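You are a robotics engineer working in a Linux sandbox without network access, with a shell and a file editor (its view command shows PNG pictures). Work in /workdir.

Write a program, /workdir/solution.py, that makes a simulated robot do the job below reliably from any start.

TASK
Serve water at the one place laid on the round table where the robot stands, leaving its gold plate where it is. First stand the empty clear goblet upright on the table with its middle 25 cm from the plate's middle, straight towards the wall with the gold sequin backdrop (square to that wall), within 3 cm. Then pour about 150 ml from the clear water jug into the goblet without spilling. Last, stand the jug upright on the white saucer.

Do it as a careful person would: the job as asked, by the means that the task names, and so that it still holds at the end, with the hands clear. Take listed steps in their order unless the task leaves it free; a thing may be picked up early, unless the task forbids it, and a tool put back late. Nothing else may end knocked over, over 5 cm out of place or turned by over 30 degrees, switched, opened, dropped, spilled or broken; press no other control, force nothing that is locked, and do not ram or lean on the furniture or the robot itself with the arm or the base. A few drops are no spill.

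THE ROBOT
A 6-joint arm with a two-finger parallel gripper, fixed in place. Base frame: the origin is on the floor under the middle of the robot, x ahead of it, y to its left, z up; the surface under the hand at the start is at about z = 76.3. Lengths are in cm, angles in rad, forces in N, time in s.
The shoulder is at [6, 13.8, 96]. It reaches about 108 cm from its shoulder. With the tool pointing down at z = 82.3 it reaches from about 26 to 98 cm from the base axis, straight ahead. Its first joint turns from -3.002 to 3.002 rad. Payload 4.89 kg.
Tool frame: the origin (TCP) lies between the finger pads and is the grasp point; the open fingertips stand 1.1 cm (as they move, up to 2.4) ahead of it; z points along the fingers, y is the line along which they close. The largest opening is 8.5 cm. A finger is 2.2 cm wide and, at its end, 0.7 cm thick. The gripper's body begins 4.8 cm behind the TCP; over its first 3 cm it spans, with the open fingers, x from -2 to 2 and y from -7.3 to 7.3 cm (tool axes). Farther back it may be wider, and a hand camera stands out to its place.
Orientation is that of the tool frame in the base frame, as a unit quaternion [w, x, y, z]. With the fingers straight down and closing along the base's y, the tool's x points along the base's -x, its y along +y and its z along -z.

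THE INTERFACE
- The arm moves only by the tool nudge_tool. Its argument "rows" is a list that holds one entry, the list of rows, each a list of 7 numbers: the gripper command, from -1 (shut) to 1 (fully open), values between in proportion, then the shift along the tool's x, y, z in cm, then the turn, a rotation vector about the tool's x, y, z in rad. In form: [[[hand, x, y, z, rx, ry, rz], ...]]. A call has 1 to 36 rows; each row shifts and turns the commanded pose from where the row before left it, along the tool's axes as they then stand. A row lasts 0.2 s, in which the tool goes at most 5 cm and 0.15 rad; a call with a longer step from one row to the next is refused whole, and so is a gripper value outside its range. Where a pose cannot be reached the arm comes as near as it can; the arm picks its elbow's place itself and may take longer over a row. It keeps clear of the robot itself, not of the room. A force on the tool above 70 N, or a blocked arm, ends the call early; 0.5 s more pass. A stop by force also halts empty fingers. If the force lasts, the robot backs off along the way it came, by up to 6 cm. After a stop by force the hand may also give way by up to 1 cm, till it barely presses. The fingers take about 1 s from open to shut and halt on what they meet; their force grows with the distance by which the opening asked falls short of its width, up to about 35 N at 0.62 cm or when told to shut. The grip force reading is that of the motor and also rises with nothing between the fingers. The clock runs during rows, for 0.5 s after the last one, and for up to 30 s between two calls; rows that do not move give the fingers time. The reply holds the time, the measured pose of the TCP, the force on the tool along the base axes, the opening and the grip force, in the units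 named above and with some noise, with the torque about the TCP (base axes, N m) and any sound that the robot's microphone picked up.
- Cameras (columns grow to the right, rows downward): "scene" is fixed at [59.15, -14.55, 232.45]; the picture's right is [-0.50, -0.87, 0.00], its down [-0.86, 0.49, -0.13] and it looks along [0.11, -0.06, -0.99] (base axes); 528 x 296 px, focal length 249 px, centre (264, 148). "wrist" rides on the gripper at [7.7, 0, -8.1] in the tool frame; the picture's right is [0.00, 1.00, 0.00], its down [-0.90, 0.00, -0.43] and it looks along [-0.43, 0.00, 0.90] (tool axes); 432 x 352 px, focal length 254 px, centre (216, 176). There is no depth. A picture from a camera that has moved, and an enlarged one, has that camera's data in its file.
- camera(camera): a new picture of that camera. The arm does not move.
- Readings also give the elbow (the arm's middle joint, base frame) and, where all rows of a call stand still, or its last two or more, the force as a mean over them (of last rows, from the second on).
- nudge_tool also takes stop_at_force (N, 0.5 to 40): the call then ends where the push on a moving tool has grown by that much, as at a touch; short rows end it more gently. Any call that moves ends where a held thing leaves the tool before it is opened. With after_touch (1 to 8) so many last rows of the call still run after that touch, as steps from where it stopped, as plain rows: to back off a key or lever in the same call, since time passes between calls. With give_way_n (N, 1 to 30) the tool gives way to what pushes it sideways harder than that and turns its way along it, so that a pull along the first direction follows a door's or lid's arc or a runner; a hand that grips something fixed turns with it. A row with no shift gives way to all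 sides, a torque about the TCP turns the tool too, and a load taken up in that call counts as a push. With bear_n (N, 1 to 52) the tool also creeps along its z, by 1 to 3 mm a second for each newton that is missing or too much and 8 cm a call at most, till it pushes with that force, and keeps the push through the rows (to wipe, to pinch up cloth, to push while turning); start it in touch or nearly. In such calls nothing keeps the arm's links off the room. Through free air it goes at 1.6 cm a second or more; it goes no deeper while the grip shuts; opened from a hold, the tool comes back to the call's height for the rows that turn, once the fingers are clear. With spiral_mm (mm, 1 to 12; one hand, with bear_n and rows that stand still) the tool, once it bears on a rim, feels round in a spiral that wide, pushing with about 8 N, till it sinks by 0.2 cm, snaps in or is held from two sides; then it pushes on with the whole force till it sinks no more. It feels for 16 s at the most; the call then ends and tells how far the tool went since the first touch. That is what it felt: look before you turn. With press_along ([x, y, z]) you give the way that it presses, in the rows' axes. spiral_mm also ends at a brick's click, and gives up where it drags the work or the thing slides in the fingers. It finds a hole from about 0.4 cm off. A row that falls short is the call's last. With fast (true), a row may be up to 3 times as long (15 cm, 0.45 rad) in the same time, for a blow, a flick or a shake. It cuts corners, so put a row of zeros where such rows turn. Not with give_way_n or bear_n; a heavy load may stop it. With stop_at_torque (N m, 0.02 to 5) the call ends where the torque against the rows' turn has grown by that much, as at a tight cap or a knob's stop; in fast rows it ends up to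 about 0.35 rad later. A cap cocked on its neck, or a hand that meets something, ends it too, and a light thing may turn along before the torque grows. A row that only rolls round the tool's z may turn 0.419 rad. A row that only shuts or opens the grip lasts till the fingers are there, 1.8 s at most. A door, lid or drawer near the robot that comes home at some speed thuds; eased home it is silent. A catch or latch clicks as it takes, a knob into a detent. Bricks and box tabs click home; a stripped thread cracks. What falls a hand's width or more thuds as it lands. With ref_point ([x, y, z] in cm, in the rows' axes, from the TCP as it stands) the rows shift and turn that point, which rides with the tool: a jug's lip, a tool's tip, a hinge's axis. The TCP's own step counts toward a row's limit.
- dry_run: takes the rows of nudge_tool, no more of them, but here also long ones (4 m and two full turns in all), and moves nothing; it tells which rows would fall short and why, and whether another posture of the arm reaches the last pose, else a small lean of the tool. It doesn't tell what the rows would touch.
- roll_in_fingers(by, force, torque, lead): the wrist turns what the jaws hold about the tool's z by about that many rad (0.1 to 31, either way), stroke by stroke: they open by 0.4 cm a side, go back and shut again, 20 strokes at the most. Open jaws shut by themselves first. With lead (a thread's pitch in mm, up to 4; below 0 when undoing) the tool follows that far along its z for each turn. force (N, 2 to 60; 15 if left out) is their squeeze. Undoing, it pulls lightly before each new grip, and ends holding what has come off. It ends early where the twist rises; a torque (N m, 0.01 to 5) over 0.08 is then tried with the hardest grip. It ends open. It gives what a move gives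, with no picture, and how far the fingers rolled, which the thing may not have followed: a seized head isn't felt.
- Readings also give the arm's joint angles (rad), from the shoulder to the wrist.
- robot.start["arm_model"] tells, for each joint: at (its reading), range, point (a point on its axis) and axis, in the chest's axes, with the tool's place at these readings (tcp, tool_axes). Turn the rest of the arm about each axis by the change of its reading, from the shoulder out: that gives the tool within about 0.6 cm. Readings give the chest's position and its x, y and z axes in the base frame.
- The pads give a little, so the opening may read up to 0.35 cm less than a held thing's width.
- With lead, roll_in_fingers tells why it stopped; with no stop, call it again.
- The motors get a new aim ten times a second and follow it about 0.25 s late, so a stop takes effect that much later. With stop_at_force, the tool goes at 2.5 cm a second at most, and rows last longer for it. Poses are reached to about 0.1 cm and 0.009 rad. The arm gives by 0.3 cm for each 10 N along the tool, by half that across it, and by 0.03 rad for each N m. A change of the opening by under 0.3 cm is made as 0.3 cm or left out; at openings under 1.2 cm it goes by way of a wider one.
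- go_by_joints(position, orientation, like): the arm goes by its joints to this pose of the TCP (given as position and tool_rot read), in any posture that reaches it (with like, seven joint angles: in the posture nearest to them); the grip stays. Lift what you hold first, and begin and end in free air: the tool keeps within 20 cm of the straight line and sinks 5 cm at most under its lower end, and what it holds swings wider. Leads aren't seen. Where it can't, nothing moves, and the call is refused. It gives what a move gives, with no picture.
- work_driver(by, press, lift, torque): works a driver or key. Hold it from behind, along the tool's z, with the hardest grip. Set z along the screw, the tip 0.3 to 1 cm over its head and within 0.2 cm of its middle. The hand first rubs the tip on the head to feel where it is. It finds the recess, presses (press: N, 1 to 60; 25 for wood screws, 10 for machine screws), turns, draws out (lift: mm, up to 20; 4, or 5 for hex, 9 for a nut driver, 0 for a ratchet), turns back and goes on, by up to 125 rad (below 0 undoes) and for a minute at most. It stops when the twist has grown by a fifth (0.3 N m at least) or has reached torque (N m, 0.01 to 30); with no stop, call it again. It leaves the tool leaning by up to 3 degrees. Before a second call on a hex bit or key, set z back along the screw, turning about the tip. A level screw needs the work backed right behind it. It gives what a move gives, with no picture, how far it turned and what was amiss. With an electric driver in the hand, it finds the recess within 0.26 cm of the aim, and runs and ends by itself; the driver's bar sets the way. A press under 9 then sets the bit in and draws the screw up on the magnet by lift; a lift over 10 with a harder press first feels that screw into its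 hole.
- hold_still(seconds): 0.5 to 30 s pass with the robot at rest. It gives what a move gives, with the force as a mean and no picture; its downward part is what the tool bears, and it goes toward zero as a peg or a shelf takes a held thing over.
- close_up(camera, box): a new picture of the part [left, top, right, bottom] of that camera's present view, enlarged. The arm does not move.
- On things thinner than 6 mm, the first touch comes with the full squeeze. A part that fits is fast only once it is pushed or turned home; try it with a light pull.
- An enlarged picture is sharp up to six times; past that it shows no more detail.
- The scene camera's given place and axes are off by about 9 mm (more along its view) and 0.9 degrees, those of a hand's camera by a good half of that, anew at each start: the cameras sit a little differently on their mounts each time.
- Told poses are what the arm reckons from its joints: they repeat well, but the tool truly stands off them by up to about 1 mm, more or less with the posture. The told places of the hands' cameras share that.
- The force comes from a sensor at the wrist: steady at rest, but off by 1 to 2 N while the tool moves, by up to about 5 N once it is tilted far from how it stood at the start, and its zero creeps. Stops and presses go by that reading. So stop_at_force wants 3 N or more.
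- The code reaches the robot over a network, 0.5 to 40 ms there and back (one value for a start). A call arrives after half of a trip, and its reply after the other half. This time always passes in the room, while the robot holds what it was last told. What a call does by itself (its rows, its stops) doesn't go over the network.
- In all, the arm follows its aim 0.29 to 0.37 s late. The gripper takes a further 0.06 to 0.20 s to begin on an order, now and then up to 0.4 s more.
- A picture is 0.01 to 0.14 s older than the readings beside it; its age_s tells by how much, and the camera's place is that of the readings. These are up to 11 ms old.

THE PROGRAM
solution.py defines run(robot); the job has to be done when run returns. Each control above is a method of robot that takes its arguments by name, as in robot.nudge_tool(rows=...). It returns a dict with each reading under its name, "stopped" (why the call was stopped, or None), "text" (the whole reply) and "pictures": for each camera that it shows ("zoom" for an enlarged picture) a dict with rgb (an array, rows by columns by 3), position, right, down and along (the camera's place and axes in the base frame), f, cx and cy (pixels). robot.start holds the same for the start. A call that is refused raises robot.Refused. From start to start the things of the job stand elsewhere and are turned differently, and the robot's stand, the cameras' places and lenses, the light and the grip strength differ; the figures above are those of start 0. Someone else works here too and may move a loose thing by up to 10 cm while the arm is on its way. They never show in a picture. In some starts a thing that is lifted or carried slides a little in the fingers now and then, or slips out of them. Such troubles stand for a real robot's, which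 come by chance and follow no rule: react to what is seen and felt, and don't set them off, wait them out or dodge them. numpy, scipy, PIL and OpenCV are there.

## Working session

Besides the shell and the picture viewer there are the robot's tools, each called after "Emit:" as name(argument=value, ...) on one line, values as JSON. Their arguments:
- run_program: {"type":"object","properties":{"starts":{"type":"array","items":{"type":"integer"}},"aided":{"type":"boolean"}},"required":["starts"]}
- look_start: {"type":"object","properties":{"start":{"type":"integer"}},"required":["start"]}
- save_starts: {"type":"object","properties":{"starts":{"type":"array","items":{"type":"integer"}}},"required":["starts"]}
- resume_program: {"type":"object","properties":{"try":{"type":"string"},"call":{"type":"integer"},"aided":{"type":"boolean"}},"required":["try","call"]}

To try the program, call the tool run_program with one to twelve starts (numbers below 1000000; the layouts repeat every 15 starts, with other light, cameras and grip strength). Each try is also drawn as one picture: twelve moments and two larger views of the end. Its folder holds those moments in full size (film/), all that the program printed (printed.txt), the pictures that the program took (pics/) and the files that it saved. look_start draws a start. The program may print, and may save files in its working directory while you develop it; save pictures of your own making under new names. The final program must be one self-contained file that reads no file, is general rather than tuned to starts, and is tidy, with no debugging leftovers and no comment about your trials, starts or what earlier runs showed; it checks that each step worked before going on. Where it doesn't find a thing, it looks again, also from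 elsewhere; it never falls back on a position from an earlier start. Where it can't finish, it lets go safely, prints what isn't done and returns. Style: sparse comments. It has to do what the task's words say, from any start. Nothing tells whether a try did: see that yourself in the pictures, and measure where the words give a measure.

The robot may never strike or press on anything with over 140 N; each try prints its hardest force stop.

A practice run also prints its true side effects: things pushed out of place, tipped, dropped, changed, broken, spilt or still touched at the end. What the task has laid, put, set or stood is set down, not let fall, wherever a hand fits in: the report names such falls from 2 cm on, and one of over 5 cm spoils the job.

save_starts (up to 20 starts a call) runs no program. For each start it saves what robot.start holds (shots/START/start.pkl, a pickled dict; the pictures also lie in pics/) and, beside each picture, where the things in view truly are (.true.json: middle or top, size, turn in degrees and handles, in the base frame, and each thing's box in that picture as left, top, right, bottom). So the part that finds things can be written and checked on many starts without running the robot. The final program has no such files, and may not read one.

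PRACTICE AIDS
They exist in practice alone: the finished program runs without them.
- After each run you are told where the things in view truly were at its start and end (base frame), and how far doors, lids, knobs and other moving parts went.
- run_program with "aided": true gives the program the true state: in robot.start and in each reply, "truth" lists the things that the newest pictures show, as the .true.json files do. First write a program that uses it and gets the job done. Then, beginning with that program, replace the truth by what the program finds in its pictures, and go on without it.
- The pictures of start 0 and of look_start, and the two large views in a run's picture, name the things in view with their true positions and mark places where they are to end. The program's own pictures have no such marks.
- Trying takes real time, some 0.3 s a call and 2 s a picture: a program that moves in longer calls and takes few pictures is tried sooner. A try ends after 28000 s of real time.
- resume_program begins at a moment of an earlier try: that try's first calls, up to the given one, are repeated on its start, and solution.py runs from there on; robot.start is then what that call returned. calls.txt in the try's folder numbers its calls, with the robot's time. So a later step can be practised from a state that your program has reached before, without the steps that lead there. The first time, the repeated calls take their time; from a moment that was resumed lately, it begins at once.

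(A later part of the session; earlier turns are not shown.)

```bash
cd /workdir && cat src/a_core.py src/b_things.py src/c_plan.py
```

```text
"""Serve water: stand the goblet beyond the plate, pour 150 ml into it, stand the jug on the saucer.

Lengths are in cm, angles in rad, volumes in ml. A pose is a pair (position, rotation matrix).
The place of an upright thing is (x, y, yaw, height of its foot over the table).
"""
from collections import namedtuple
from itertools import chain, groupby, islice, product

import cv2
import numpy as np
from scipy.ndimage import gaussian_filter1d
from scipy.optimize import least_squares
from scipy.spatial.transform import Rotation

TABLE, TABLE_RADIUS = 76.3, 75.0
GOBLET_FROM_PLATE = 25.0
SERVING = 150.0
UP = np.array([0.0, 0.0, 1.0])
RANDOM = np.random.default_rng(0)


class Trouble(Exception):
    """A step did not work."""


# ---------------------------------------------------------------- geometry

def rx(a):
    c, s = np.cos(a), np.sin(a)
    return np.array([[1, 0, 0], [0, c, -s], [0, s, c]])


def ry(a):
    c, s = np.cos(a), np.sin(a)
    return np.array([[c, 0, s], [0, 1, 0], [-s, 0, c]])


def rz(a):
    c, s = np.cos(a), np.sin(a)
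    return np.array([[c, -s, 0], [s, c, 0], [0, 0, 1]])


def rotation(vector):
    return Rotation.from_rotvec(vector).as_matrix()


def rotvec(matrix):
    return Rotation.from_matrix(matrix).as_rotvec()


def wrap(angle):
    return (angle + np.pi) % (2 * np.pi) - np.pi


def norm(v):
    return np.linalg.norm(v, axis=-1)


def heading(angle):
    return np.array([np.cos(angle), np.sin(angle)])


def bearing(v):
    return np.arctan2(v[1], v[0])


def over(place, height=0.0):
    return np.array([place[0], place[1], TABLE + height])


def pointing(azimuth, pitch):
    """Tool orientation with z along the azimuth, pitched down, and the camera on top."""
    return rz(azimuth) @ ry(pitch) @ np.array([[0, 0, 1], [0, -1, 0], [1, 0, 0.0]])


def compose(a, b):
    return a[0] + a[1] @ b[0], a[1] @ b[1]


def inverse(a):
    return -a[1].T @ a[0], a[1].T


def apply(pose, points):
    return pose[0] + points @ pose[1].T


def standing(place, lift=0.0):
    return over(place, place[3] + lift), rz(place[2])


def turned(place, yaw):
    return np.array([*place[:2], yaw, place[3]])


def apart(a, b):
    return norm(a[:2] - b[:2])


def ring(radius, height, count=72):
    a = np.linspace(0, 2 * np.pi, count, endpoint=False)
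    return np.column_stack([radius * np.cos(a), radius * np.sin(a), np.full(count, height)])


def segment_gap(points, a, b):
    t = np.clip((points - a) @ (b - a) / ((b - a) @ (b - a)), 0, 1)
    return norm(points - a - t[:, None] * (b - a))


def cylinder_gap(points, place, radius, low, high):
    out = norm(points[:, :2] - place[:2]) - radius
    off = np.abs(points[:, 2] - TABLE - (low + high) / 2) - (high - low) / 2
    return np.hypot(np.maximum(out, 0), np.maximum(off, 0)) + np.minimum(np.maximum(out, off), 0)


# ---------------------------------------------------------------- the arm's model

SHOULDER = np.array([6.0, 0.0, 96.0])
UPPER_ARM, FOREARM, WRIST_SIDE, WRIST_LINK, HAND = 42.5, 39.2, 13.4, 10.0, 24.2
TOOL_AT_ZERO = np.array([[-1, 0, 0], [0, 0, 1], [0, 1, 0.0]])
JOINT_LOW = np.array([-2.85, -1.55, 0.25, -1.05, -2.85, -2.95])
JOINT_HIGH = np.array([2.85, 1.85, 2.76, 4.66, 2.85, 2.95])
FULL_OPENING = 8.5
MAST = np.array([-14.0, -16.0])
HAND_BALLS = np.array([
    [0, 4.6, 0, 1.5], [0, -4.6, 0, 1.5], [0, 4.8, -2.8, 1.8], [0, -4.8, -2.8, 1.8],
    [0, 4.8, -6.3, 2.8], [0, -4.8, -6.3, 2.8], [0, 0, -6.5, 2.6], [7.7, 0, -9.3, 3.3],
    [4.5, 0, -11, 2.5], [-5.3, 0, -12, 2.7], [0, 0, -10.5, 4.2], [0, 0, -14.5, 4.4],
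    [0, 0, -19, 4.6], [0, 0, -24.2, 5.0], [0, 0, -27, 4.8]])


def joint_places(q):
    """Shoulder, both sides of the elbow, the forearm's end, both wrist joints, and the tool's axes."""
    turn = rz(q[0])
    wrist = turn @ ry(q[1] + q[2] - q[3])
    side = turn[:, 1]
    elbow = SHOULDER + UPPER_ARM * turn @ ry(q[1])[:, 2]
    end = elbow + FOREARM * turn @ ry(q[1] + q[2])[:, 2]
    bend = end + WRIST_SIDE * side
    places = (SHOULDER + 13.8 * side, elbow + 13.8 * side, elbow, end, bend, bend + WRIST_LINK * wrist[:, 0])
    return places, wrist @ rx(-q[4]) @ ry(q[5]) @ TOOL_AT_ZERO


def tool_pose(q):
    places, axes = joint_places(q)
    return places[-1] + HAND * axes[:, 2], axes


def joints_for(pose, flip):
    """Joint angles for a tool pose, with the wrist bent to the side flip (1 or -1), or None."""
    centre = pose[0] - HAND * pose[1][:, 2] - SHOULDER
    reach = norm(centre[:2])
    if reach < WRIST_SIDE + 4:
        return None
    base = bearing(centre) - np.arcsin(WRIST_SIDE / reach)
    m = rz(-base) @ pose[1] @ TOOL_AT_ZERO.T
    if abs(m[1, 1]) > 0.97:
        return None
    pitch = np.arctan2(-flip * m[0, 1], -flip * m[2, 1])
    end = rz(-base) @ centre - WRIST_LINK * ry(pitch)[:, 0]
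    c = (end[0] ** 2 + end[2] ** 2 - UPPER_ARM ** 2 - FOREARM ** 2) / (2 * UPPER_ARM * FOREARM)
    if abs(c) > 1:
        return None
    elbow = np.arccos(c)
    lift = np.arctan2(end[0], end[2]) - np.arctan2(FOREARM * np.sin(elbow), UPPER_ARM + FOREARM * c)
    q = np.array([base, lift, elbow, wrap(lift + elbow - pitch - 1.8) + 1.8,
                  flip * np.arccos(m[1, 1]), np.arctan2(-flip * m[1, 0], flip * m[1, 2])])
    return q if np.all((q > JOINT_LOW) & (q < JOINT_HIGH)) else None


def moved_balls(pose, balls):
    return np.column_stack([apply(pose, balls[:, :3]), balls[:, 3]])


def ball_row(a, b, radius, shares):
    shares = np.asarray(shares)[:, None]
    return np.column_stack([a + shares * (b - a), np.full(len(shares), radius)])


def arm_balls(q, load):
    """Balls that cover the load and the arm, their least gap to the robot itself, and that of the load alone."""
    (shoulder, upper, elbow, end, bend, wrist), axes = joint_places(q)
    hand = moved_balls((wrist + HAND * axes[:, 2], axes), np.vstack([load, HAND_BALLS]))
    outer = np.vstack([hand, ball_row(end, bend, 4.8, [-0.25, 0.1, 0.5]), ball_row(bend, wrist, 4.8, [-0.3, 0.2])])
    balls = np.vstack([outer, ball_row(elbow, end, 5.2, np.linspace(0.15, 0.9, 6)),
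                       ball_row(shoulder, upper, 6.5, np.linspace(0.3, 0.85, 4)),
                       ball_row(elbow, upper, 7.2, [0, 0.55, 1.1])])
    from_wrist = segment_gap(hand[:-4, :3], 1.25 * end - 0.25 * bend, bend) - hand[:-4, 3] - 5.4
    from_wrist[len(load):] -= 0.9
    gaps = [from_wrist, segment_gap(hand[:-2, :3], elbow, end) - hand[:-2, 3] - 4.6,
            segment_gap(outer[:, :3], shoulder, upper) - outer[:, 3] - 6.5,
            cylinder_gap(outer[:, :3], SHOULDER, 9, -80, 28) - outer[:, 3],
            cylinder_gap(outer[:, :3], np.zeros(2), 25, -80, 5) - outer[:, 3],
            cylinder_gap(balls[:, :3], MAST, 9.5, -80, 80) - balls[:, 3],
            cylinder_gap(balls[:, :3], MAST, 16, 72, 100) - balls[:, 3]]
    return balls, min(gap.min() for gap in gaps), min(gap[:len(load)].min(initial=np.inf) for gap in gaps)


# ---------------------------------------------------------------- the things' shapes
# Each in its own frame, with the origin under its middle. The jug's x points to its handle.

SAUCER_SEAT = 1.2
GOBLET_HEIGHT, BOWL_WIDEST = 14.8, 10.8
JUG_HEIGHT, JUG_WEIGHT, JUG_BALANCE = 21.0, 12.0, np.array([1.0, 0.0, 7.1])
JUG_LIP, JUG_TOE = np.array([-6.35, 0.0, 20.9]), np.array([-5.3, 0.0, 0.0])
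HANDLE_GRIP, HANDLE_SLOPE = np.array([9.9, 0.0, 11.0]), 0.33
HANDLE_LINE = np.array([[4.7, 0, 17.8], [6.8, 0, 18.7], [9.0, 0, 17.7], [10.1, 0, 15.7], [10.3, 0, 13.6],
                        [9.9, 0, 11.0], [9.0, 0, 8.4], [7.8, 0, 6.3], [6.2, 0, 5.3]])
JUG_BALLS = np.vstack(
    [np.column_stack([ring(r - 2, z, 10), np.full(10, 2.2)])
     for r, z in ((5.1, 1.8), (6.0, 5), (5.8, 8.5), (5.4, 12), (4.9, 16), (5.0, 19.4))]
    + [np.column_stack([HANDLE_LINE, np.full(len(HANDLE_LINE), 1.4)]), [[-5.6, 0, 20.4, 0.9]]])
GOBLET_BALLS = np.array([[0, 0, 1, 3.3], [0, 0, 5.3, 3.3], [0, 0, 10, 4.2], [0, 0, 13, 4.3]])
FRAME_CORNERS = np.array([[-16, 0, 113], [-37.3, 0, 58], [-14.7, 0, 1], [14.7, 0, 1], [37.3, 0, 58], [16, 0, 113]])
BULK = {"plate": [(16.7, 0, 1.8)], "saucer": [(7.5, 0, 2.0)], "goblet": [(4.0, 0, GOBLET_HEIGHT)],
        "jug": [(6.0, 0, JUG_HEIGHT + 1)], "stand": [(19, 0, 0.6), (19, 23, 45), (27, 44, 70)]}


def seat(saucer):
    return np.array([*saucer[:3], SAUCER_SEAT])


def leaning(lean):
    """The turn about its middle of a jug that stands askew in the saucer's hollow."""
    axes = rotation([*lean, 0])
    return JUG_HEIGHT / 2 * (UP - axes[:, 2]), axes


# ---------------------------------------------------------------- planning

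CARRY_TILT, READY_TILT, FULL_TILT = 0.7, 0.8, 1.5
NO_LOAD = np.zeros((0, 4))


def room_gap(balls, things):
    points = balls[:, :3]
    gaps = [np.full(len(balls), np.inf)]
    for name, place in things.items():
        gaps += [cylinder_gap(points, place, *size) for size in BULK[name]]
        if name == "stand":
            corners = apply(standing(place), FRAME_CORNERS)
            gaps += [segment_gap(points, a, b) - 1.3 for a, b in zip(corners, corners[1:])]
        if name == "jug":
            gaps.append(segment_gap(points, *apply(standing(place), np.array([[7, 0, 7], [8.4, 0, 16.6]]))) - 3)
    return (np.min(gaps, axis=0) - balls[:, 3]).min()


def clearance(q, things, load=NO_LOAD):
    if q is None:
        return -np.inf
    balls, own_gap, load_gap = arm_balls(q, load)
    table_gap = np.min(balls[len(load):, 2] - balls[len(load):, 3]) - TABLE
    return min(room_gap(balls, things), table_gap, load_gap) if own_gap > 0 else own_gap


def share_in_sight(points, eye, balls):
    return np.mean([np.all(segment_gap(balls[:, :3], eye, point) > balls[:, 3]) for point in points])


def without(things, *names):
    return {name: place for name, place in things.items() if name not in names}


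def between(a, b, step):
    count = int(np.ceil(norm((b - a) / step))) or 1
    return a + np.arange(1, count + 1)[:, None] / count * (b - a)


def along(way, step):
    return [state for a, b in zip(way, way[1:]) for state in between(a, b, step)]


def best_first(options):
    return sorted(options, key=lambda option: -option[0])


def first_found(results):
    return next(filter(None, results), None)


def find_way(start, goal, free, low, high, step, tries, may_turn=lambda state: True):
    """Corners of a short free way through a box of states (RRT-connect), or None."""
    def open_way(a, b):
        return all(free(state) for state in RANDOM.permutation(between(a, b, step)))

    def grow(tree, aim, most):
        way = min(tree, key=lambda w: norm((w[-1] - aim) / step))
        last = None
        for state in between(way[-1], aim, step)[:most]:
            if not free(state):
                break
            if may_turn(state):
                last = state
        if last is None:
            return None
        tree.append(way + [last])
        return tree[-1]

    if open_way(start, goal):
        return [start, goal]
    trees = [[start]], [[goal]]
    for turn in range(tries):
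        one = grow(trees[turn % 2], RANDOM.uniform(low, high), 12)
        other = one and grow(trees[1 - turn % 2], one[-1], None)
        if other and np.allclose(one[-1], other[-1]):
            way = (one + other[-2::-1])[::-1 if turn % 2 else 1]
            break
    else:
        return None
    for _ in range(3):
        way = [way[0], *filter(may_turn, along(way, 4 * step)[:-1]), way[-1]]
        kept = [0]
        while kept[-1] < len(way) - 1:
            i = kept[-1]
            kept.append(next((j for j in range(len(way) - 1, i + 1, -1) if open_way(way[i], way[j])), i + 1))
        way = [way[i] for i in reversed(kept)]
    return way[::-1]


def backed_off(pose, distance):
    return pose[0] - distance * pose[1][:, 2], pose[1]


class Hold:
    """One way to hold a thing, and the ways along which it can then be carried.

    The grip is the tool's pose in the thing's frame, the width the opening at which that was last known.
    The thing's state is the place (x, y, z) of its pivot, its yaw and its tilt.
    """

    STEP = np.array([2, 2, 2, 0.08, 0.08])

    def __init__(self, grip, flip, merit):
        self.planned = self.grip = grip
        self.width = None
        self.flip, self.merit = flip, merit

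    def pose(self, state):
        axes = rz(state[3]) @ ry(-state[4])
        return state[:3] - axes @ self.PIVOT, axes

    def state(self, pose):
        axes = pose[1]
        return np.array([*apply(pose, self.PIVOT), bearing(axes[:, 1]) - np.pi / 2, np.arctan2(axes[2, 0], axes[2, 2])])

    def tool(self, state):
        return compose(self.pose(state), self.grip)

    def held(self, tool):
        return compose(tool, inverse(self.grip))

    def joints(self, state):
        return joints_for(self.tool(state), self.flip)

    def rising(self, place):
        return [self.state(standing(place, lift)) for lift in (0, 2.5)]

    def slide(self):
        """How far the thing has slid towards the fingertips."""
        return compose(inverse(self.grip), self.planned)[0][2]

    def load(self, distance=0.0):
        return moved_balls(inverse(backed_off(self.grip, distance)), self.BALLS)

    def gap(self, state, things, distance=0.0):
        """The room for the arm and the thing, with the hand that far from its grip."""
        joints = joints_for(backed_off(self.tool(state), distance), self.flip)
        return clearance(joints, without(things, self.NAME), self.load(distance))

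    def standing_gap(self, place, things):
        """The room as the arm takes the thing from the place or leaves it there."""
        states = self.rising(place)
        things = without(things, "saucer") if place[3] else things
        least = min(self.gap(states[0], things, distance) for distance in np.linspace(0, self.APPROACH, 3))
        return least if least < 0 else min(least, *(self.gap(state, things) for state in states[::-2]))

    def turns_to(self, start, goal):
        """The goal with its yaw counted so that the wrist gets there without passing a joint's end."""
        turn = wrap(goal[3] - start[3])
        for whole in (turn, turn - 2 * np.pi * np.sign(turn)):
            goal = np.array([*goal[:3], start[3] + whole, goal[4]])
            joints = [q for q in map(self.joints, np.linspace(start, goal, 14)) if q is not None]
            if len(joints) > 1 and np.abs(np.diff(joints, axis=0)).max() < 2.5:
                return goal
        return None

    def way(self, start, goal, things):
        def free(state):
            margin = min(3.0, *(gap + 0.2 * norm((state - end) / self.STEP) for end, gap in ends))
            return self.gap(state, things) > margin

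        if self.joints(goal) is None:
            return None
        ends = [(state, self.gap(state, things) - 0.3) for state in (start, goal)]
        low = np.minimum(start, goal) - [20, 20, 0, 0.6, 0]
        high = np.maximum(start, goal) + [20, 20, 20, 0.6, 0]
        return find_way(start, goal, free, low, high, self.STEP, 500)

    def way_to_stand(self, start, place, things, least_room=0.2):
        """A way to just over the place, ending at the yaw that suits the arm best."""
        options = []
        for yaw in start[3] + np.arange(-np.pi, np.pi, np.pi / 24):
            place = turned(place, yaw)
            room = self.standing_gap(place, things)
            fits = room > least_room and self.standing_gap(place, {}) > 1.5
            goal = self.turns_to(start, self.rising(place)[-1]) if fits else None
            if goal is not None:
                options.append((min(room, 3) - 0.6 * abs(goal[3] - start[3]), goal))
        return first_found(self.way(start, goal, things) for _, goal in best_first(options)[:8])


class BowlHold(Hold):
    """From the side, round the widest part of the goblet, so that it hangs from the fingers."""

    NAME, PIVOT, BALLS = "goblet", np.zeros(3), GOBLET_BALLS
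    OPENING, WIDTHS, APPROACH = FULL_OPENING, (7.0, 8.2), 10.0

    def __init__(self, pitch, flip):
        super().__init__((BOWL_WIDEST * UP, pointing(0, pitch)), flip, -3 * pitch)


class RimHold(Hold):
    """From above, by the jug's wall. It serves to turn the jug, not to pour."""

    NAME, PIVOT, BALLS = "jug", np.zeros(3), JUG_BALLS
    OPENING, WIDTHS, APPROACH = 3.0, (-0.5, 1.0), 6.0

    def __init__(self, around, pitch, roll, flip):
        axes = pointing(around + np.pi / 2, pitch) @ rz(roll)
        super().__init__((np.array([*4.7 * heading(around), 19.3]), axes), flip, -3 * abs(pitch - np.pi / 2))


class HandleHold(Hold):
    """From one side of the jug, with a finger through its handle. The steeper, the firmer."""

    NAME, PIVOT, BALLS = "jug", JUG_LIP, JUG_BALLS
    OPENING, WIDTHS, APPROACH = 3.6, (1.0, 3.0), 8.0

    def __init__(self, side, pitch, roll, flip):
        axes = ry(HANDLE_SLOPE) @ pointing(side * np.pi / 2, pitch) @ rz(roll)
        depth, merit = (0.8, 5 * pitch) if pitch < 0.85 else (0.5, 2.0)
        super().__init__((HANDLE_GRIP + depth * axes[:, 2], axes), flip, merit)
        self.imbalances = []

    def feel(self, tool, balance_point):
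        """Notes a sudden shift of the jug's weight that lasts for two readings as a slide towards the fingertips."""
        jug = compose(tool, inverse(self.planned))
        level = rz(self.state(jug)[3])[:, :2]
        fingers = tool[1][:, 2] @ level
        self.imbalances.append((balance_point - apply(jug, JUG_BALANCE)) @ level)
        shifts = np.array(self.imbalances[-5:]) @ fingers / (fingers @ fingers)
        slide = min(shifts[-2:]) - max(shifts[:-2], default=np.inf)
        if 0.6 < slide < 3:
            self.grip = backed_off(self.grip, slide)

    def rising(self, place):
        """Upright, the jug would lever the fingers open: it is rolled onto its toe and carried leaning."""
        toe = apply(standing(place), JUG_TOE)
        states = []
        for tilt, lift in [(tilt, 0) for tilt in np.linspace(0, CARRY_TILT - 0.1, 6)] + [(CARRY_TILT, 5)]:
            axes = rz(place[2]) @ ry(-tilt)
            states.append(self.state((toe + lift * UP - axes @ JUG_TOE, axes)))
        return states


def handle_holds():
    return [HandleHold(*way) for way in product((1, -1), (0.6, 0.7, 0.8, 0.9), (0, np.pi), (1, -1))]


def plan_moving(name, goal, things):
    """The best hold for moving a thing to the goal, and the thing's place with the yaw that it is taken at."""
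    place = things[name]
    if name == "jug":
        choices = [(hold, place, 0) for hold in handle_holds()]
    else:
        choices = [(BowlHold(pitch, flip), turned(place, bearing(place[:2] - SHOULDER[:2]) + turn), 0.5 * abs(turn))
                   for pitch in (0.25, 0.35) for flip in (-1, 1) for turn in np.arange(-1.6, 1.7, 0.2)]
    rooms = [hold.standing_gap(start, things) for hold, start, _ in choices]
    options = [(min(room, 3) + hold.merit - cost, hold, start)
               for room, (hold, start, cost) in zip(rooms, choices) if room > 0.3]
    for _, hold, start in best_first(options)[:8]:
        if hold.way_to_stand(hold.rising(start)[-1], goal, things):
            return hold, start
    raise Trouble(f"there is no way to move the {name}")


def pouring_state(goblet, yaw, tilt):
    """The lip stays short of the goblet's middle, since the stream arcs forwards."""
    height = GOBLET_HEIGHT + np.interp(tilt, [0.6, 1.17], [5.5, 2.1])
    return np.array([*over(goblet[:2] + 1.0 * heading(yaw), height), yaw, tilt])


def pouring_options(hold, start, things, last_tilt=FULL_TILT):
    """The states from which the jug can pour into the goblet, each with its merit."""
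    options = []
    for yaw in start[3] + np.arange(-np.pi, np.pi, 0.05):
        room = np.inf
        for tilt in np.linspace(last_tilt, READY_TILT, 5):
            if room > 0.5:
                room = min(room, hold.gap(pouring_state(things["goblet"], yaw, tilt), without(things, "goblet")))
        goal = hold.turns_to(start, pouring_state(things["goblet"], yaw, READY_TILT)) if room > 0.5 else None
        if goal is not None:
            options.append((min(room, 3) - 0.4 * abs(goal[3] - start[3]), goal))
    return options


def plan_pouring(things):
    """The best hold on the jug for pouring and then standing it on the saucer, or None."""
    options = []
    for hold in handle_holds():
        start = hold.rising(things["jug"])[-1]
        room = hold.standing_gap(things["jug"], things)
        if room > 0.3:
            options += [(merit + min(room, 3) + hold.merit, hold, start, goal)
                        for merit, goal in best_first(pouring_options(hold, start, things))[:2]]
    for _, hold, start, goal in best_first(options)[:12]:
        if hold.way(start, goal, things) and hold.way_to_stand(goal, seat(things["saucer"]), things):
            return hold
    return None


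def plan_turning(things):
    """A hold on the jug's rim, and a way to a place close by where its handle can be taken."""
    jug = things["jug"]
    holds = [RimHold(*way) for way in product((-2.2, -1.6, -1.0, 1.0, 1.6, 2.2), np.pi / 2 + np.arange(-0.6, 0.7, 0.3),
                                              (0, np.pi), (1, -1))]
    options = [(min(hold.standing_gap(jug, things), 3), hold) for hold in holds]
    holds = [hold for _, hold in best_first((room + hold.merit, hold) for room, hold in options if room > 0.3)]
    inwards, away = bearing(things["goblet"] - jug), bearing(jug[:2] - SHOULDER[:2])
    turns = sorted((wrap(away + aside - jug[2]) for aside in (-1.9, -1.4, 1.4, 1.9)), key=abs)
    for shift, turn in product((0, 4, 8, 12), turns):
        place = jug + [*shift * heading(inwards), turn, 0]
        handle_hold = plan_pouring({**things, "jug": place})
        if handle_hold and handle_hold.standing_gap(place, things) > 2:
            for hold in (hold for hold in holds if hold.standing_gap(place, things) > 1):
                way = hold.way(hold.rising(jug)[-1], hold.rising(place)[-1], things)
                if way:
                    return hold, way, place
    raise Trouble("the jug's handle can't be reached")
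```

```bash
cd /workdir && cat src/d_arm.py; wc -l src/*.py
```

```text
# ---------------------------------------------------------------- moving

JOINT_STEP = np.array([0.03, 0.03, 0.04, 0.06, 0.07, 0.14])
SENSOR_BEHIND = 14.5


class Arm:
    """Moves the tool along given poses and keeps the newest readings."""

    def __init__(self, robot):
        self.robot = robot
        self.opening = FULL_OPENING
        self.read(robot.start)
        self.aim = self.pose

    def read(self, reply):
        w, x, y, z = reply["tool_rot"]
        self.reply = reply
        self.pose = np.array(reply["position"], float), Rotation.from_quat([x, y, z, w]).as_matrix()
        self.joints = np.delete(reply["joint angles"], 2)
        self.width = reply["gripper_width"]

    def send(self, poses, **options):
        """One row for each pose. Returns whether a touch that was asked for ended the move."""
        hand = 2 * self.opening / FULL_OPENING - 1
        for first in range(0, len(poses), 36):
            rows = []
            for pose in poses[first:first + 36]:
                shift, turn = compose(inverse(self.aim), pose)
                rows.append([float(v) for v in (hand, *shift, *rotvec(turn))])
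                self.aim = pose
            self.read(self.robot.nudge_tool(rows=[rows], **options))
            stopped = self.reply["stopped"]
            shift, turn = compose(inverse(self.aim), self.pose)
            if stopped or (first + 36 >= len(poses) and (norm(shift) > 1.5 or norm(rotvec(turn)) > 0.12)):
                self.aim = self.pose
                if stopped and "as was asked" in stopped:
                    return True
                raise Trouble(stopped or "the arm fell short of its aim")
        return False

    def trace(self, poses, speed, **options):
        """Follows closely spaced poses at speed (cm a row), easing in and out."""
        places = np.array([pose[0] for pose in poses])
        axes = np.array([pose[1] for pose in poses])
        turns = rotvec(axes[:-1].transpose(0, 2, 1) @ axes[1:])
        costs = np.maximum(norm(np.diff(places, axis=0)), 32 * norm(turns)) / speed + 1e-9
        count = int(np.ceil(costs.sum())) + 2
        pace = np.minimum(np.minimum(np.arange(count), np.arange(count)[::-1]) + 1, 3)
        marks = np.interp(np.cumsum(pace) / pace.sum() * costs.sum(), np.cumsum([0, *costs]), range(len(poses)))
        rows = []
        for mark in marks:
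            i = min(int(mark), len(turns) - 1)
            share = mark - i
            rows.append((places[i] + share * (places[i + 1] - places[i]), axes[i] @ rotation(share * turns[i])))
        return self.send(rows, **options)

    def line(self, pose, speed=2.0, **options):
        return self.trace([self.aim, pose], speed, **options)

    def shift(self, by, speed=1.0, **options):
        return self.line((self.aim[0] + by, self.aim[1]), speed, **options)

    def grip(self, opening):
        self.opening = opening
        self.send([self.aim] * 3)

    def rest(self, seconds=0.5):
        """Waits, and returns the mean force."""
        self.read(self.robot.hold_still(seconds=seconds))
        return np.array(self.reply["mean force"])

    def balance_point(self, weight):
        """A point plumb with the load's centre of gravity, from the torque about the wrist's sensor."""
        lever = SENSOR_BEHIND * self.pose[1][:, 2]
        torque = 100 * np.array(self.reply["ft_torque"]) + np.cross(lever, self.reply["wrist_force"])
        return self.pose[0] - lever + np.cross(torque, UP) / weight

    def travel(self, goal, things):
        """Takes the empty hand to the joint angles goal, clear of all things."""
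        def free(q):
            margin = min(room, *(gap + 0.25 * norm((q - end) / JOINT_STEP) for end, gap in ends))
            return clearance(q, things) > margin

        def bent(q):
            return abs(q[4]) > 0.25

        ends = [(q, clearance(q, things) - 0.3) for q in (self.joints, goal)]
        for room, detour in ((4, 0.7), (3, 1.2), (2, 1.2)):
            low = np.maximum(np.minimum(self.joints, goal) - detour, JOINT_LOW)
            high = np.minimum(np.maximum(self.joints, goal) + detour, JOINT_HIGH)
            way = find_way(self.joints, goal, free, low, high, JOINT_STEP, 1500, may_turn=bent)
            if way:
                break
        else:
            raise Trouble("there is no free way for the arm")
        # A straight wrist leaves the posture open, so those stretches are crossed by the joints.
        for number, (is_bent, stretch) in enumerate(groupby(along(way, JOINT_STEP / 2), bent)):
            if is_bent:
                stretch = list(stretch)
                if number:
                    self.swing(stretch[0])
                self.trace([self.aim] + [tool_pose(q) for q in stretch], 3.5)
        self.rest()
        if np.abs(self.joints - goal).max() > 0.15:
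            raise Trouble("the arm did not reach its posture")

    def swing(self, q):
        position, axes = tool_pose(q)
        try:
            self.read(self.robot.go_by_joints(position=position.tolist(), like=np.insert(q, 2, 0).tolist(),
                                              orientation=np.roll(Rotation.from_matrix(axes).as_quat(), 1).tolist()))
        except self.robot.Refused as refusal:
            raise Trouble(str(refusal)) from refusal
        self.aim = self.pose
        if self.reply["stopped"] or np.abs(self.joints - q).max() > 0.15:
            raise Trouble(self.reply["stopped"] or "the arm did not reach its posture")


  198 src/a_core.py
   30 src/b_things.py
  313 src/c_plan.py
  119 src/d_arm.py
  110 src/dev.py
  105 src/e_view.py
   56 src/f_outline.py
  101 src/g_fit.py
  145 src/h_eyes.py
   67 src/i_water.py
  434 src/j_job.py
   32 src/x1.py
   35 src/x10.py
   10 src/x11.py
    7 src/x12.py
    6 src/x13.py
   12 src/x14.py
   17 src/x2.py
   26 src/x3.py
   29 src/x4.py
   17 src/x5.py
   13 src/x6.py
    9 src/x7.py
    7 src/x8.py
   11 src/x9.py
 1909 total
```

```bash
cd /workdir && cat src/j_job.py
```

```text
# ---------------------------------------------------------------- the job

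CLOSE_LOOKS = {"plate": (2, 48), "saucer": (2, 30), "goblet": (9, 28), "jug": (19, 28)}  # height, distance
ENOUGH = 0.85 * SERVING


class Waiter:
    def __init__(self, robot):
        self.arm, self.eyes = Arm(robot), Eyes(robot)
        self.things = self.eyes.things
        self.camera = compose(inverse(self.arm.pose), self.eyes.first["wrist"].told)
        self.wall = None
        self.hold = None
        self.served = 0.0
        self.doubted = []
        self.goblet_placed = False

    # ---- looking

    def look_out(self, azimuth, pitch, height):
        """Takes a picture facing away from the robot."""
        places = [over(SHOULDER[:2] + out * heading(azimuth + aside), height)
                  for aside in (0, 0.15, 0.3, 0.5) for out in (45, 52)]
        postures = [joints_for((place, pointing(azimuth, pitch)), -1) for place in places]
        posture = max(postures, key=lambda q: min(clearance(q, self.things), 5))
        if clearance(posture, self.things) > 0:
            self.arm.travel(posture, self.things)
        return self.eyes.picture()

    def find_stand(self):
        views = chain([self.eyes.first["scene"]], (self.look_out(turn, 0.5, 42) for turn in (0, -0.7, -1.3, 0.7, 1.4)))
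        for view in views:
            match, place = match_stand([view], [0, 0], 150, 1.5, np.arange(0, np.pi, 0.06))
            if match > 0.27:
                self.things["stand"] = place
                return
        raise Trouble("the middle of the table was not found")

    def find_wall(self, ahead):
        for turn in (0.4, 0, 0.9, -0.5, 1.6, 2.4):
            self.wall = match_backdrop(self.look_out(ahead + turn, -0.35, 55))
            if self.wall is not None:
                return
        raise Trouble("the gold backdrop was not found")

    def survey(self, names):
        if "stand" not in self.things:
            self.find_stand()
        stand = self.things["stand"]
        ahead = bearing(stand[:2] - SHOULDER[:2])
        views = [self.look_out(ahead + turn, 0.65, 42) for turn in (0.65, 0)]
        self.eyes.refit_stand(8, 0.16)
        self.find_wall(ahead)
        middle = np.array([*(SHOULDER[:2] + 0.62 * apart(stand, SHOULDER) * heading(ahead + 0.33)), 0, 0])
        views.append(self.eyes.enlarged(over(middle, 5), 40))
        missing = list(names)
        for turn in (0.3, 1.0, -0.3, None):
            for name in list(missing):
                if self.eyes.find(name, views, middle, 50, witnesses=1 if name == "plate" else 2):
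                    missing.remove(name)
                    self.eyes.calibrate(1.6)
            if not missing:
                return
            if turn is not None:
                views.append(self.look_out(ahead + turn, 0.8, 36))
        raise Trouble("not found: " + ", ".join(missing))

    def looks_at(self, target, distance, pitches=(0.5, 0.8, 1.1)):
        """Yields the wrist camera's pictures of the target from different sides, the nearest first."""
        options = []
        for azimuth in bearing(target - SHOULDER) + np.arange(-2.8, 3.3, 0.4):
            for pitch in pitches:
                axes = pointing(azimuth, pitch)
                pose = target - axes @ apply(self.camera, distance * np.array([0, -0.17, 0.985])), axes
                options += [(-norm((q - self.arm.joints) / JOINT_STEP), azimuth, q)
                            for q in (joints_for(pose, 1), joints_for(pose, -1)) if clearance(q, self.things) > 4]
        while options:
            _, taken, posture = best_first(options)[0]
            options = [option for option in options if abs(option[1] - taken) > 0.5]
            if self.attempt(self.arm.travel, posture, self.things):
                yield self.eyes.picture()

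    def inspect(self, name):
        """Finds a thing from close by, near where it was."""
        if name == "saucer" and self.jug_parked():
            return self.things[name]
        height, distance = CLOSE_LOOKS[name]
        for searched in (False, True):
            target, views = over(self.things[name], height), []
            for view in islice(self.looks_at(target, distance), 3):
                views.append(view)
                if self.eyes.find(name, [*views, self.eyes.enlarged(target, 20)], self.things[name], 13):
                    self.eyes.calibrate(0.8)
                    self.eyes.refit_stand(2.5, 0.05)
                    return self.things[name]
            if not searched:
                self.survey([name])
        raise Trouble(f"the {name} is not to be seen")

    def in_sight(self, name, state, camera):
        """Whether a camera would see a thing past the arm, with the load in that state."""
        joints, view = self.hold.joints(state), self.eyes.first[camera]
        eye = compose(self.hold.tool(state), self.camera) if camera == "wrist" else view.told
        points = apply(standing(self.things[name]), outline_points(name)[::6])
        if joints is None or not view.shows(apply(compose(view.told, inverse(eye)), points)).all():
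            return False
        balls = arm_balls(joints, self.hold.load())[0]
        return share_in_sight(points, eye[0], balls[norm(balls[:, :3] - eye[0]) > 6]) > 0.85

    def rim_in_sight(self, yaw):
        """The share of the jug's rim that the scene camera would see past the arm, pouring at that yaw."""
        state = pouring_state(self.things["goblet"], yaw, (READY_TILT + FULL_TILT) / 2)
        joints = self.hold.joints(state)
        if joints is None:
            return 0.0
        balls = arm_balls(joints, NO_LOAD)[0] + [0, 0, 0, 1.5]
        rim = apply(self.hold.pose(state), outline_points("jug")[::6])
        return share_in_sight(rim, self.eyes.first["scene"].told[0], balls)

    def seen_in_place(self, name):
        """Whether a thing shows where it is noted. Raises Trouble if it shows elsewhere."""
        known = self.things[name]
        views = self.eyes.both(over(known, CLOSE_LOOKS[name][0]), 18)
        seen = self.eyes.confirms(name, views) or self.eyes.find(name, views, known, 13)
        if apart(known, self.things[name]) > 0.6:
            raise Trouble(f"the {name} has been moved")
        return seen

    def doubt_place(self, name):
        """Raises Trouble, for a closer look, the first time that a thing can't be made out in its place."""
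        if all(apart(self.things[name], place) > 1 for place in self.doubted):
            self.doubted.append(self.things[name])
            raise Trouble(f"the {name} is not to be seen in its place")

    def jug_parked(self):
        return not self.hold and "jug" in self.things and self.things["jug"][3] > 0

    def water_in_goblet(self):
        """The volume that two looks at the goblet agree on, or None."""
        volumes = []
        for view in islice(self.looks_at(over(self.things["goblet"], 10), 22, (0.2, 0.3, 0.4)), 4):
            volume = goblet_volume(view, self.things["goblet"])
            if volume is not None:
                for other in volumes:
                    if abs(other - volume) < 15:
                        return (volume + other) / 2
                volumes.append(volume)
        return None

    # ---- handling

    def take(self, hold, place):
        arm, name = self.arm, hold.NAME
        tool = compose(standing(place), hold.grip)
        ready = backed_off(tool, hold.APPROACH)
        above = joints_for((ready[0] + 10 * UP, ready[1]), hold.flip)
        arm.opening = hold.OPENING
        if clearance(above, self.things) > 3 and self.attempt(arm.travel, above, self.things):
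            if not self.seen_in_place(name):
                self.doubt_place(name)
        arm.travel(joints_for(ready, hold.flip), self.things)
        try:
            for distance in (hold.APPROACH / 2, 0):
                if not self.seen_in_place(name) and distance:
                    self.doubt_place(name)
                if arm.line(backed_off(tool, distance), 0.4, stop_at_force=4) and norm(arm.aim[0] - tool[0]) > 0.6:
                    raise Trouble(f"the hand met something on its way to the {name}")
        except Trouble:
            arm.line(ready, 1.2)
            raise
        self.hold = hold
        arm.grip(0)
        self.check_grip()
        hold.width = arm.width
        self.carry(hold.rising(place), 1.0)

    def holding(self):
        return self.hold.WIDTHS[0] < self.arm.width < self.hold.WIDTHS[1]

    def check_grip(self):
        if not self.holding():
            raise Trouble(f"the {self.hold.NAME} is not in the hand")

    def check_slide(self):
        if self.hold.slide() > 1.4 or abs(self.arm.width - self.hold.width) > 0.25:
            raise Trouble(f"the {self.hold.NAME} has slid in the fingers")

    def feel_load(self, readings=2):
        """Rests, checks the grip, and returns the mean force."""
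        for _ in range(readings):
            force = self.arm.rest()
            self.check_grip()
            if isinstance(self.hold, HandleHold):
                self.hold.feel(self.arm.pose, self.arm.balance_point(JUG_WEIGHT))
        return force

    def watch_load(self):
        """Updates how the load sits in the fingers, by sight where the arm doesn't hide it."""
        arm, hold = self.arm, self.hold
        self.feel_load()
        seen = self.eyes.held_pose("jug", arm.pose, hold.grip) if hold.NAME == "jug" else None
        if seen is not None:
            hold.grip, hold.width = compose(inverse(seen), arm.pose), arm.width

    def load_state(self):
        return self.hold.state(self.hold.held(self.arm.aim))

    def follow(self, states, speed):
        self.arm.trace([self.arm.aim] + [self.hold.tool(state) for state in along(states, Hold.STEP)], speed)

    def carry(self, way, speed=1.5):
        if way is None:
            raise Trouble(f"there is no free way for the {self.hold.NAME}")
        if len(way) > 1:
            self.follow(way, speed)
            self.watch_load()

    def bring(self, way_from, name):
        """Carries the load to a thing, making sure of the thing's place from a safe distance and from close by."""
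        if self.draw_near(way_from, name, 7):
            self.seen_in_place(name)
        self.draw_near(way_from, name, 0)
        missed = False
        for camera in ("scene", "wrist"):
            if self.clear_view(name, camera):
                if self.seen_in_place(name):
                    break
                missed |= self.eyes.has_shown(camera, name)
        else:
            if missed:
                self.doubt_place(name)
        self.carry(way_from(self.load_state()))
        self.seen_in_place(name)

    def draw_near(self, way_from, name, room):
        """Carries the load as far as it leaves a thing in sight and with that much room. Returns whether it does."""
        def suits(state):
            gap = room_gap(moved_balls(self.hold.pose(state), self.hold.BALLS), {name: self.things[name]})
            return gap > room and self.in_sight(name, state, "scene")

        start = self.load_state()
        way = [start, *along(way_from(start) or [], Hold.STEP)]
        while way and not suits(way[-1]):
            way.pop()
        self.carry(way)
        return bool(way)

    def clear_view(self, name, camera):
        """Moves the load until the camera has a thing in sight. Returns whether that could be done."""
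        start, shifts = self.load_state(), range(-24, 25, 8)
        if self.in_sight(name, start, camera):
            return True
        changes = np.array(list(product(shifts, shifts, (0, 8), np.arange(-2.4, 2.5, 0.3), [0])))
        states = start + changes[np.argsort(norm(changes / Hold.STEP))]
        good = (s for s in states if self.in_sight(name, s, camera) and self.hold.gap(s, self.things) > 3)
        way = first_found(self.hold.way(start, state, self.things) for state in islice(good, 5))
        if way:
            self.carry(way)
        return bool(way)

    def set_down(self, place):
        """Stands the load on the place that it hangs over."""
        arm, hold = self.arm, self.hold
        place = turned(place, self.load_state()[3])
        if hold.NAME == "jug":
            self.follow([self.load_state()] + hold.rising(place + [0, 0, 0, 0.2])[::-1], 0.7)
            arm.rest()
        if not arm.shift(-4 * UP, 0.12, stop_at_force=3.5):
            raise Trouble(f"the {hold.NAME} did not come to stand")
        self.eyes.put(hold.NAME, place)
        self.let_go()

    def let_go(self):
        hold, self.hold = self.hold, None
        self.arm.grip(hold.OPENING)
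        self.arm.line(backed_off(self.arm.aim, hold.APPROACH), 1.2)

    def free_hand(self):
        """Stands whatever the hand holds on the nearest free spot, leaving room round the goblet."""
        if not self.hold:
            return
        self.arm.rest()
        if not self.holding():
            self.let_go()
            return
        start = self.load_state()
        if start[4] > READY_TILT:
            self.follow([start, np.array([*start[:2], start[2] + 2, start[3], READY_TILT])], 2)
        self.watch_load()
        start, below = self.load_state(), self.hold.held(self.arm.pose)[0]
        spots = level_grid(below, 40, 4, 0).reshape(-1, 3)
        jug, goblet, saucer, middle = (over(self.things[name]) for name in ("jug", "goblet", "saucer", "stand"))
        among = np.minimum(segment_gap(spots, jug, goblet), segment_gap(spots, saucer, goblet)) < 10
        if self.hold.NAME == "jug":
            among &= norm(spots - goblet) > 27
        spots = sorted(spots[among & (norm(spots - middle) < TABLE_RADIUS - 15)], key=lambda spot: apart(spot, below))
        places = [np.array([*spot[:2], 0, 0]) for spot in spots] + [self.things[self.hold.NAME]]
        for least_room, place in product((2.5, 1.2, 0.2), places):
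            way = self.hold.way_to_stand(start, place, self.things, least_room)
            if way:
                self.carry(way)
                self.set_down(place)
                return
        raise Trouble(f"there is no free spot for the {self.hold.NAME}")

    def pour(self):
        """Tilts the jug step by step, weighing it in between."""
        def tilt():
            return self.load_state()[4]

        def aimed(angle):
            return pouring_state(self.things["goblet"], yaw, angle)

        def tilt_by(angle, speed):
            if tilt() + angle > FULL_TILT:
                raise Trouble("the jug gives no more water")
            before = arm.pose[1]
            self.follow([self.load_state(), aimed(tilt() + angle)], speed)
            flow.tilted(arm.reply["time"], -rotvec(arm.pose[1] @ before.T) @ rz(yaw)[:, 1])

        arm, yaw, wanted = self.arm, self.load_state()[3], SERVING - self.served
        flow = Flow(arm.reply["time"])
        watched, rests = tilt(), 0
        try:
            while flow.poured() + 0.3 * flow.pending() < wanted:
                missing, flowing = wanted + 10 - flow.poured() - flow.pending(), flow.poured() > 4
                if rests >= (8 if flowing else 7) and missing > 6:
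                    if not flowing and tilt() > watched + 0.13:
                        self.watch_load()
                        watched = tilt()
                    self.check_slide()
                    tilt_by(min(missing / ML_PER_RAD, 0.03), 1)
                    rests = 0
                elif apart(self.load_state(), aimed(tilt())) > 0.4:
                    self.check_slide()
                    tilt_by(0, 1)
                force = self.feel_load(readings=1)
                flow.weighed(arm.reply["time"], force)
                rests += 1
            tilt_by(-0.12, 2)
        finally:
            self.served += flow.poured()
        arm.rest(1)
        for share in (1 / 3, 1 / 2, 1):
            self.feel_load()
            tilt_by(share * (READY_TILT - tilt()), 1)
        self.watch_load()

    # ---- the steps

    def place_goblet(self):
        plate = self.inspect("plate")
        goal = np.array([*(plate[:2] + GOBLET_FROM_PLATE * heading(self.wall)), 0, 0])
        for tolerance in (2.6, 2.6) if self.served > 20 else (1.5, 1.5, 2.0, 2.3):
            self.goblet_placed = apart(self.inspect("goblet"), goal) < tolerance
            if self.goblet_placed:
                return
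            self.take(*plan_moving("goblet", goal, self.things))
            self.carry(self.hold.way_to_stand(self.load_state(), goal, self.things))
            self.set_down(goal)
        raise Trouble("the goblet does not stay where it is put")

    def turn_jug(self):
        hold, way, place = plan_turning(self.things)
        self.take(hold, self.things["jug"])
        self.carry(way)
        self.set_down(place)

    def fill_goblet(self):
        def way_from(start):
            options = first_found(pouring_options(hold, start, self.things, FULL_TILT - less) for less in (0, 0.06))
            options = best_first((merit + self.rim_in_sight(goal[3]), goal) for merit, goal in options or ())
            return first_found(hold.way(start, goal, self.things) for _, goal in options[:8])

        self.inspect("saucer")
        for _ in range(3):
            jug = self.inspect("jug")
            hold = plan_pouring(self.things)
            if hold:
                break
            self.turn_jug()
        else:
            raise Trouble("there is no way to pour from the jug")
        self.take(hold, jug)
        self.check_slide()
        self.bring(way_from, "goblet")
        self.pour()

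    def park_jug(self):
        for _ in range(3):
            if not self.hold:
                goal = seat(self.things["saucer"])
                if apart(self.inspect("jug"), goal) < 2 and self.eyes.upright("jug"):
                    return
                self.take(*plan_moving("jug", seat(self.inspect("saucer")), self.things))
            goal = seat(self.things["saucer"])
            self.bring(lambda start: self.hold.way_to_stand(start, goal, self.things), "saucer")
            self.set_down(goal)
        raise Trouble("the jug does not stay where it is put")

    def work(self):
        if self.wall is None or any(name not in self.things for name in OUTLINES):
            self.survey(OUTLINES)
        if self.served < ENOUGH:
            self.place_goblet()
            self.fill_goblet()
        self.park_jug()
        self.place_goblet()
        self.served = self.water_in_goblet() or self.served
        if self.served < ENOUGH:
            raise Trouble("there is too little water in the goblet")

    def attempt(self, action, *arguments):
        try:
            action(*arguments)
        except (Trouble, self.arm.robot.Refused) as trouble:
            print(f"Trouble: {trouble}")
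            return False
        return True

    def serve(self):
        home = self.arm.joints
        for _ in range(8):
            if self.attempt(self.free_hand) and self.attempt(self.work):
                break
        if self.attempt(self.free_hand):
            self.attempt(self.arm.travel, home, self.things)
        steps = {"stand the goblet beyond the plate": self.goblet_placed, "pour the water": self.served >= ENOUGH,
                 "stand the jug on the saucer": self.jug_parked()}
        print(f"About {self.served:.0f} ml served.", *(f"Not done: {step}." for step in steps if not steps[step]))


def run(robot):
    Waiter(robot).serve()
```

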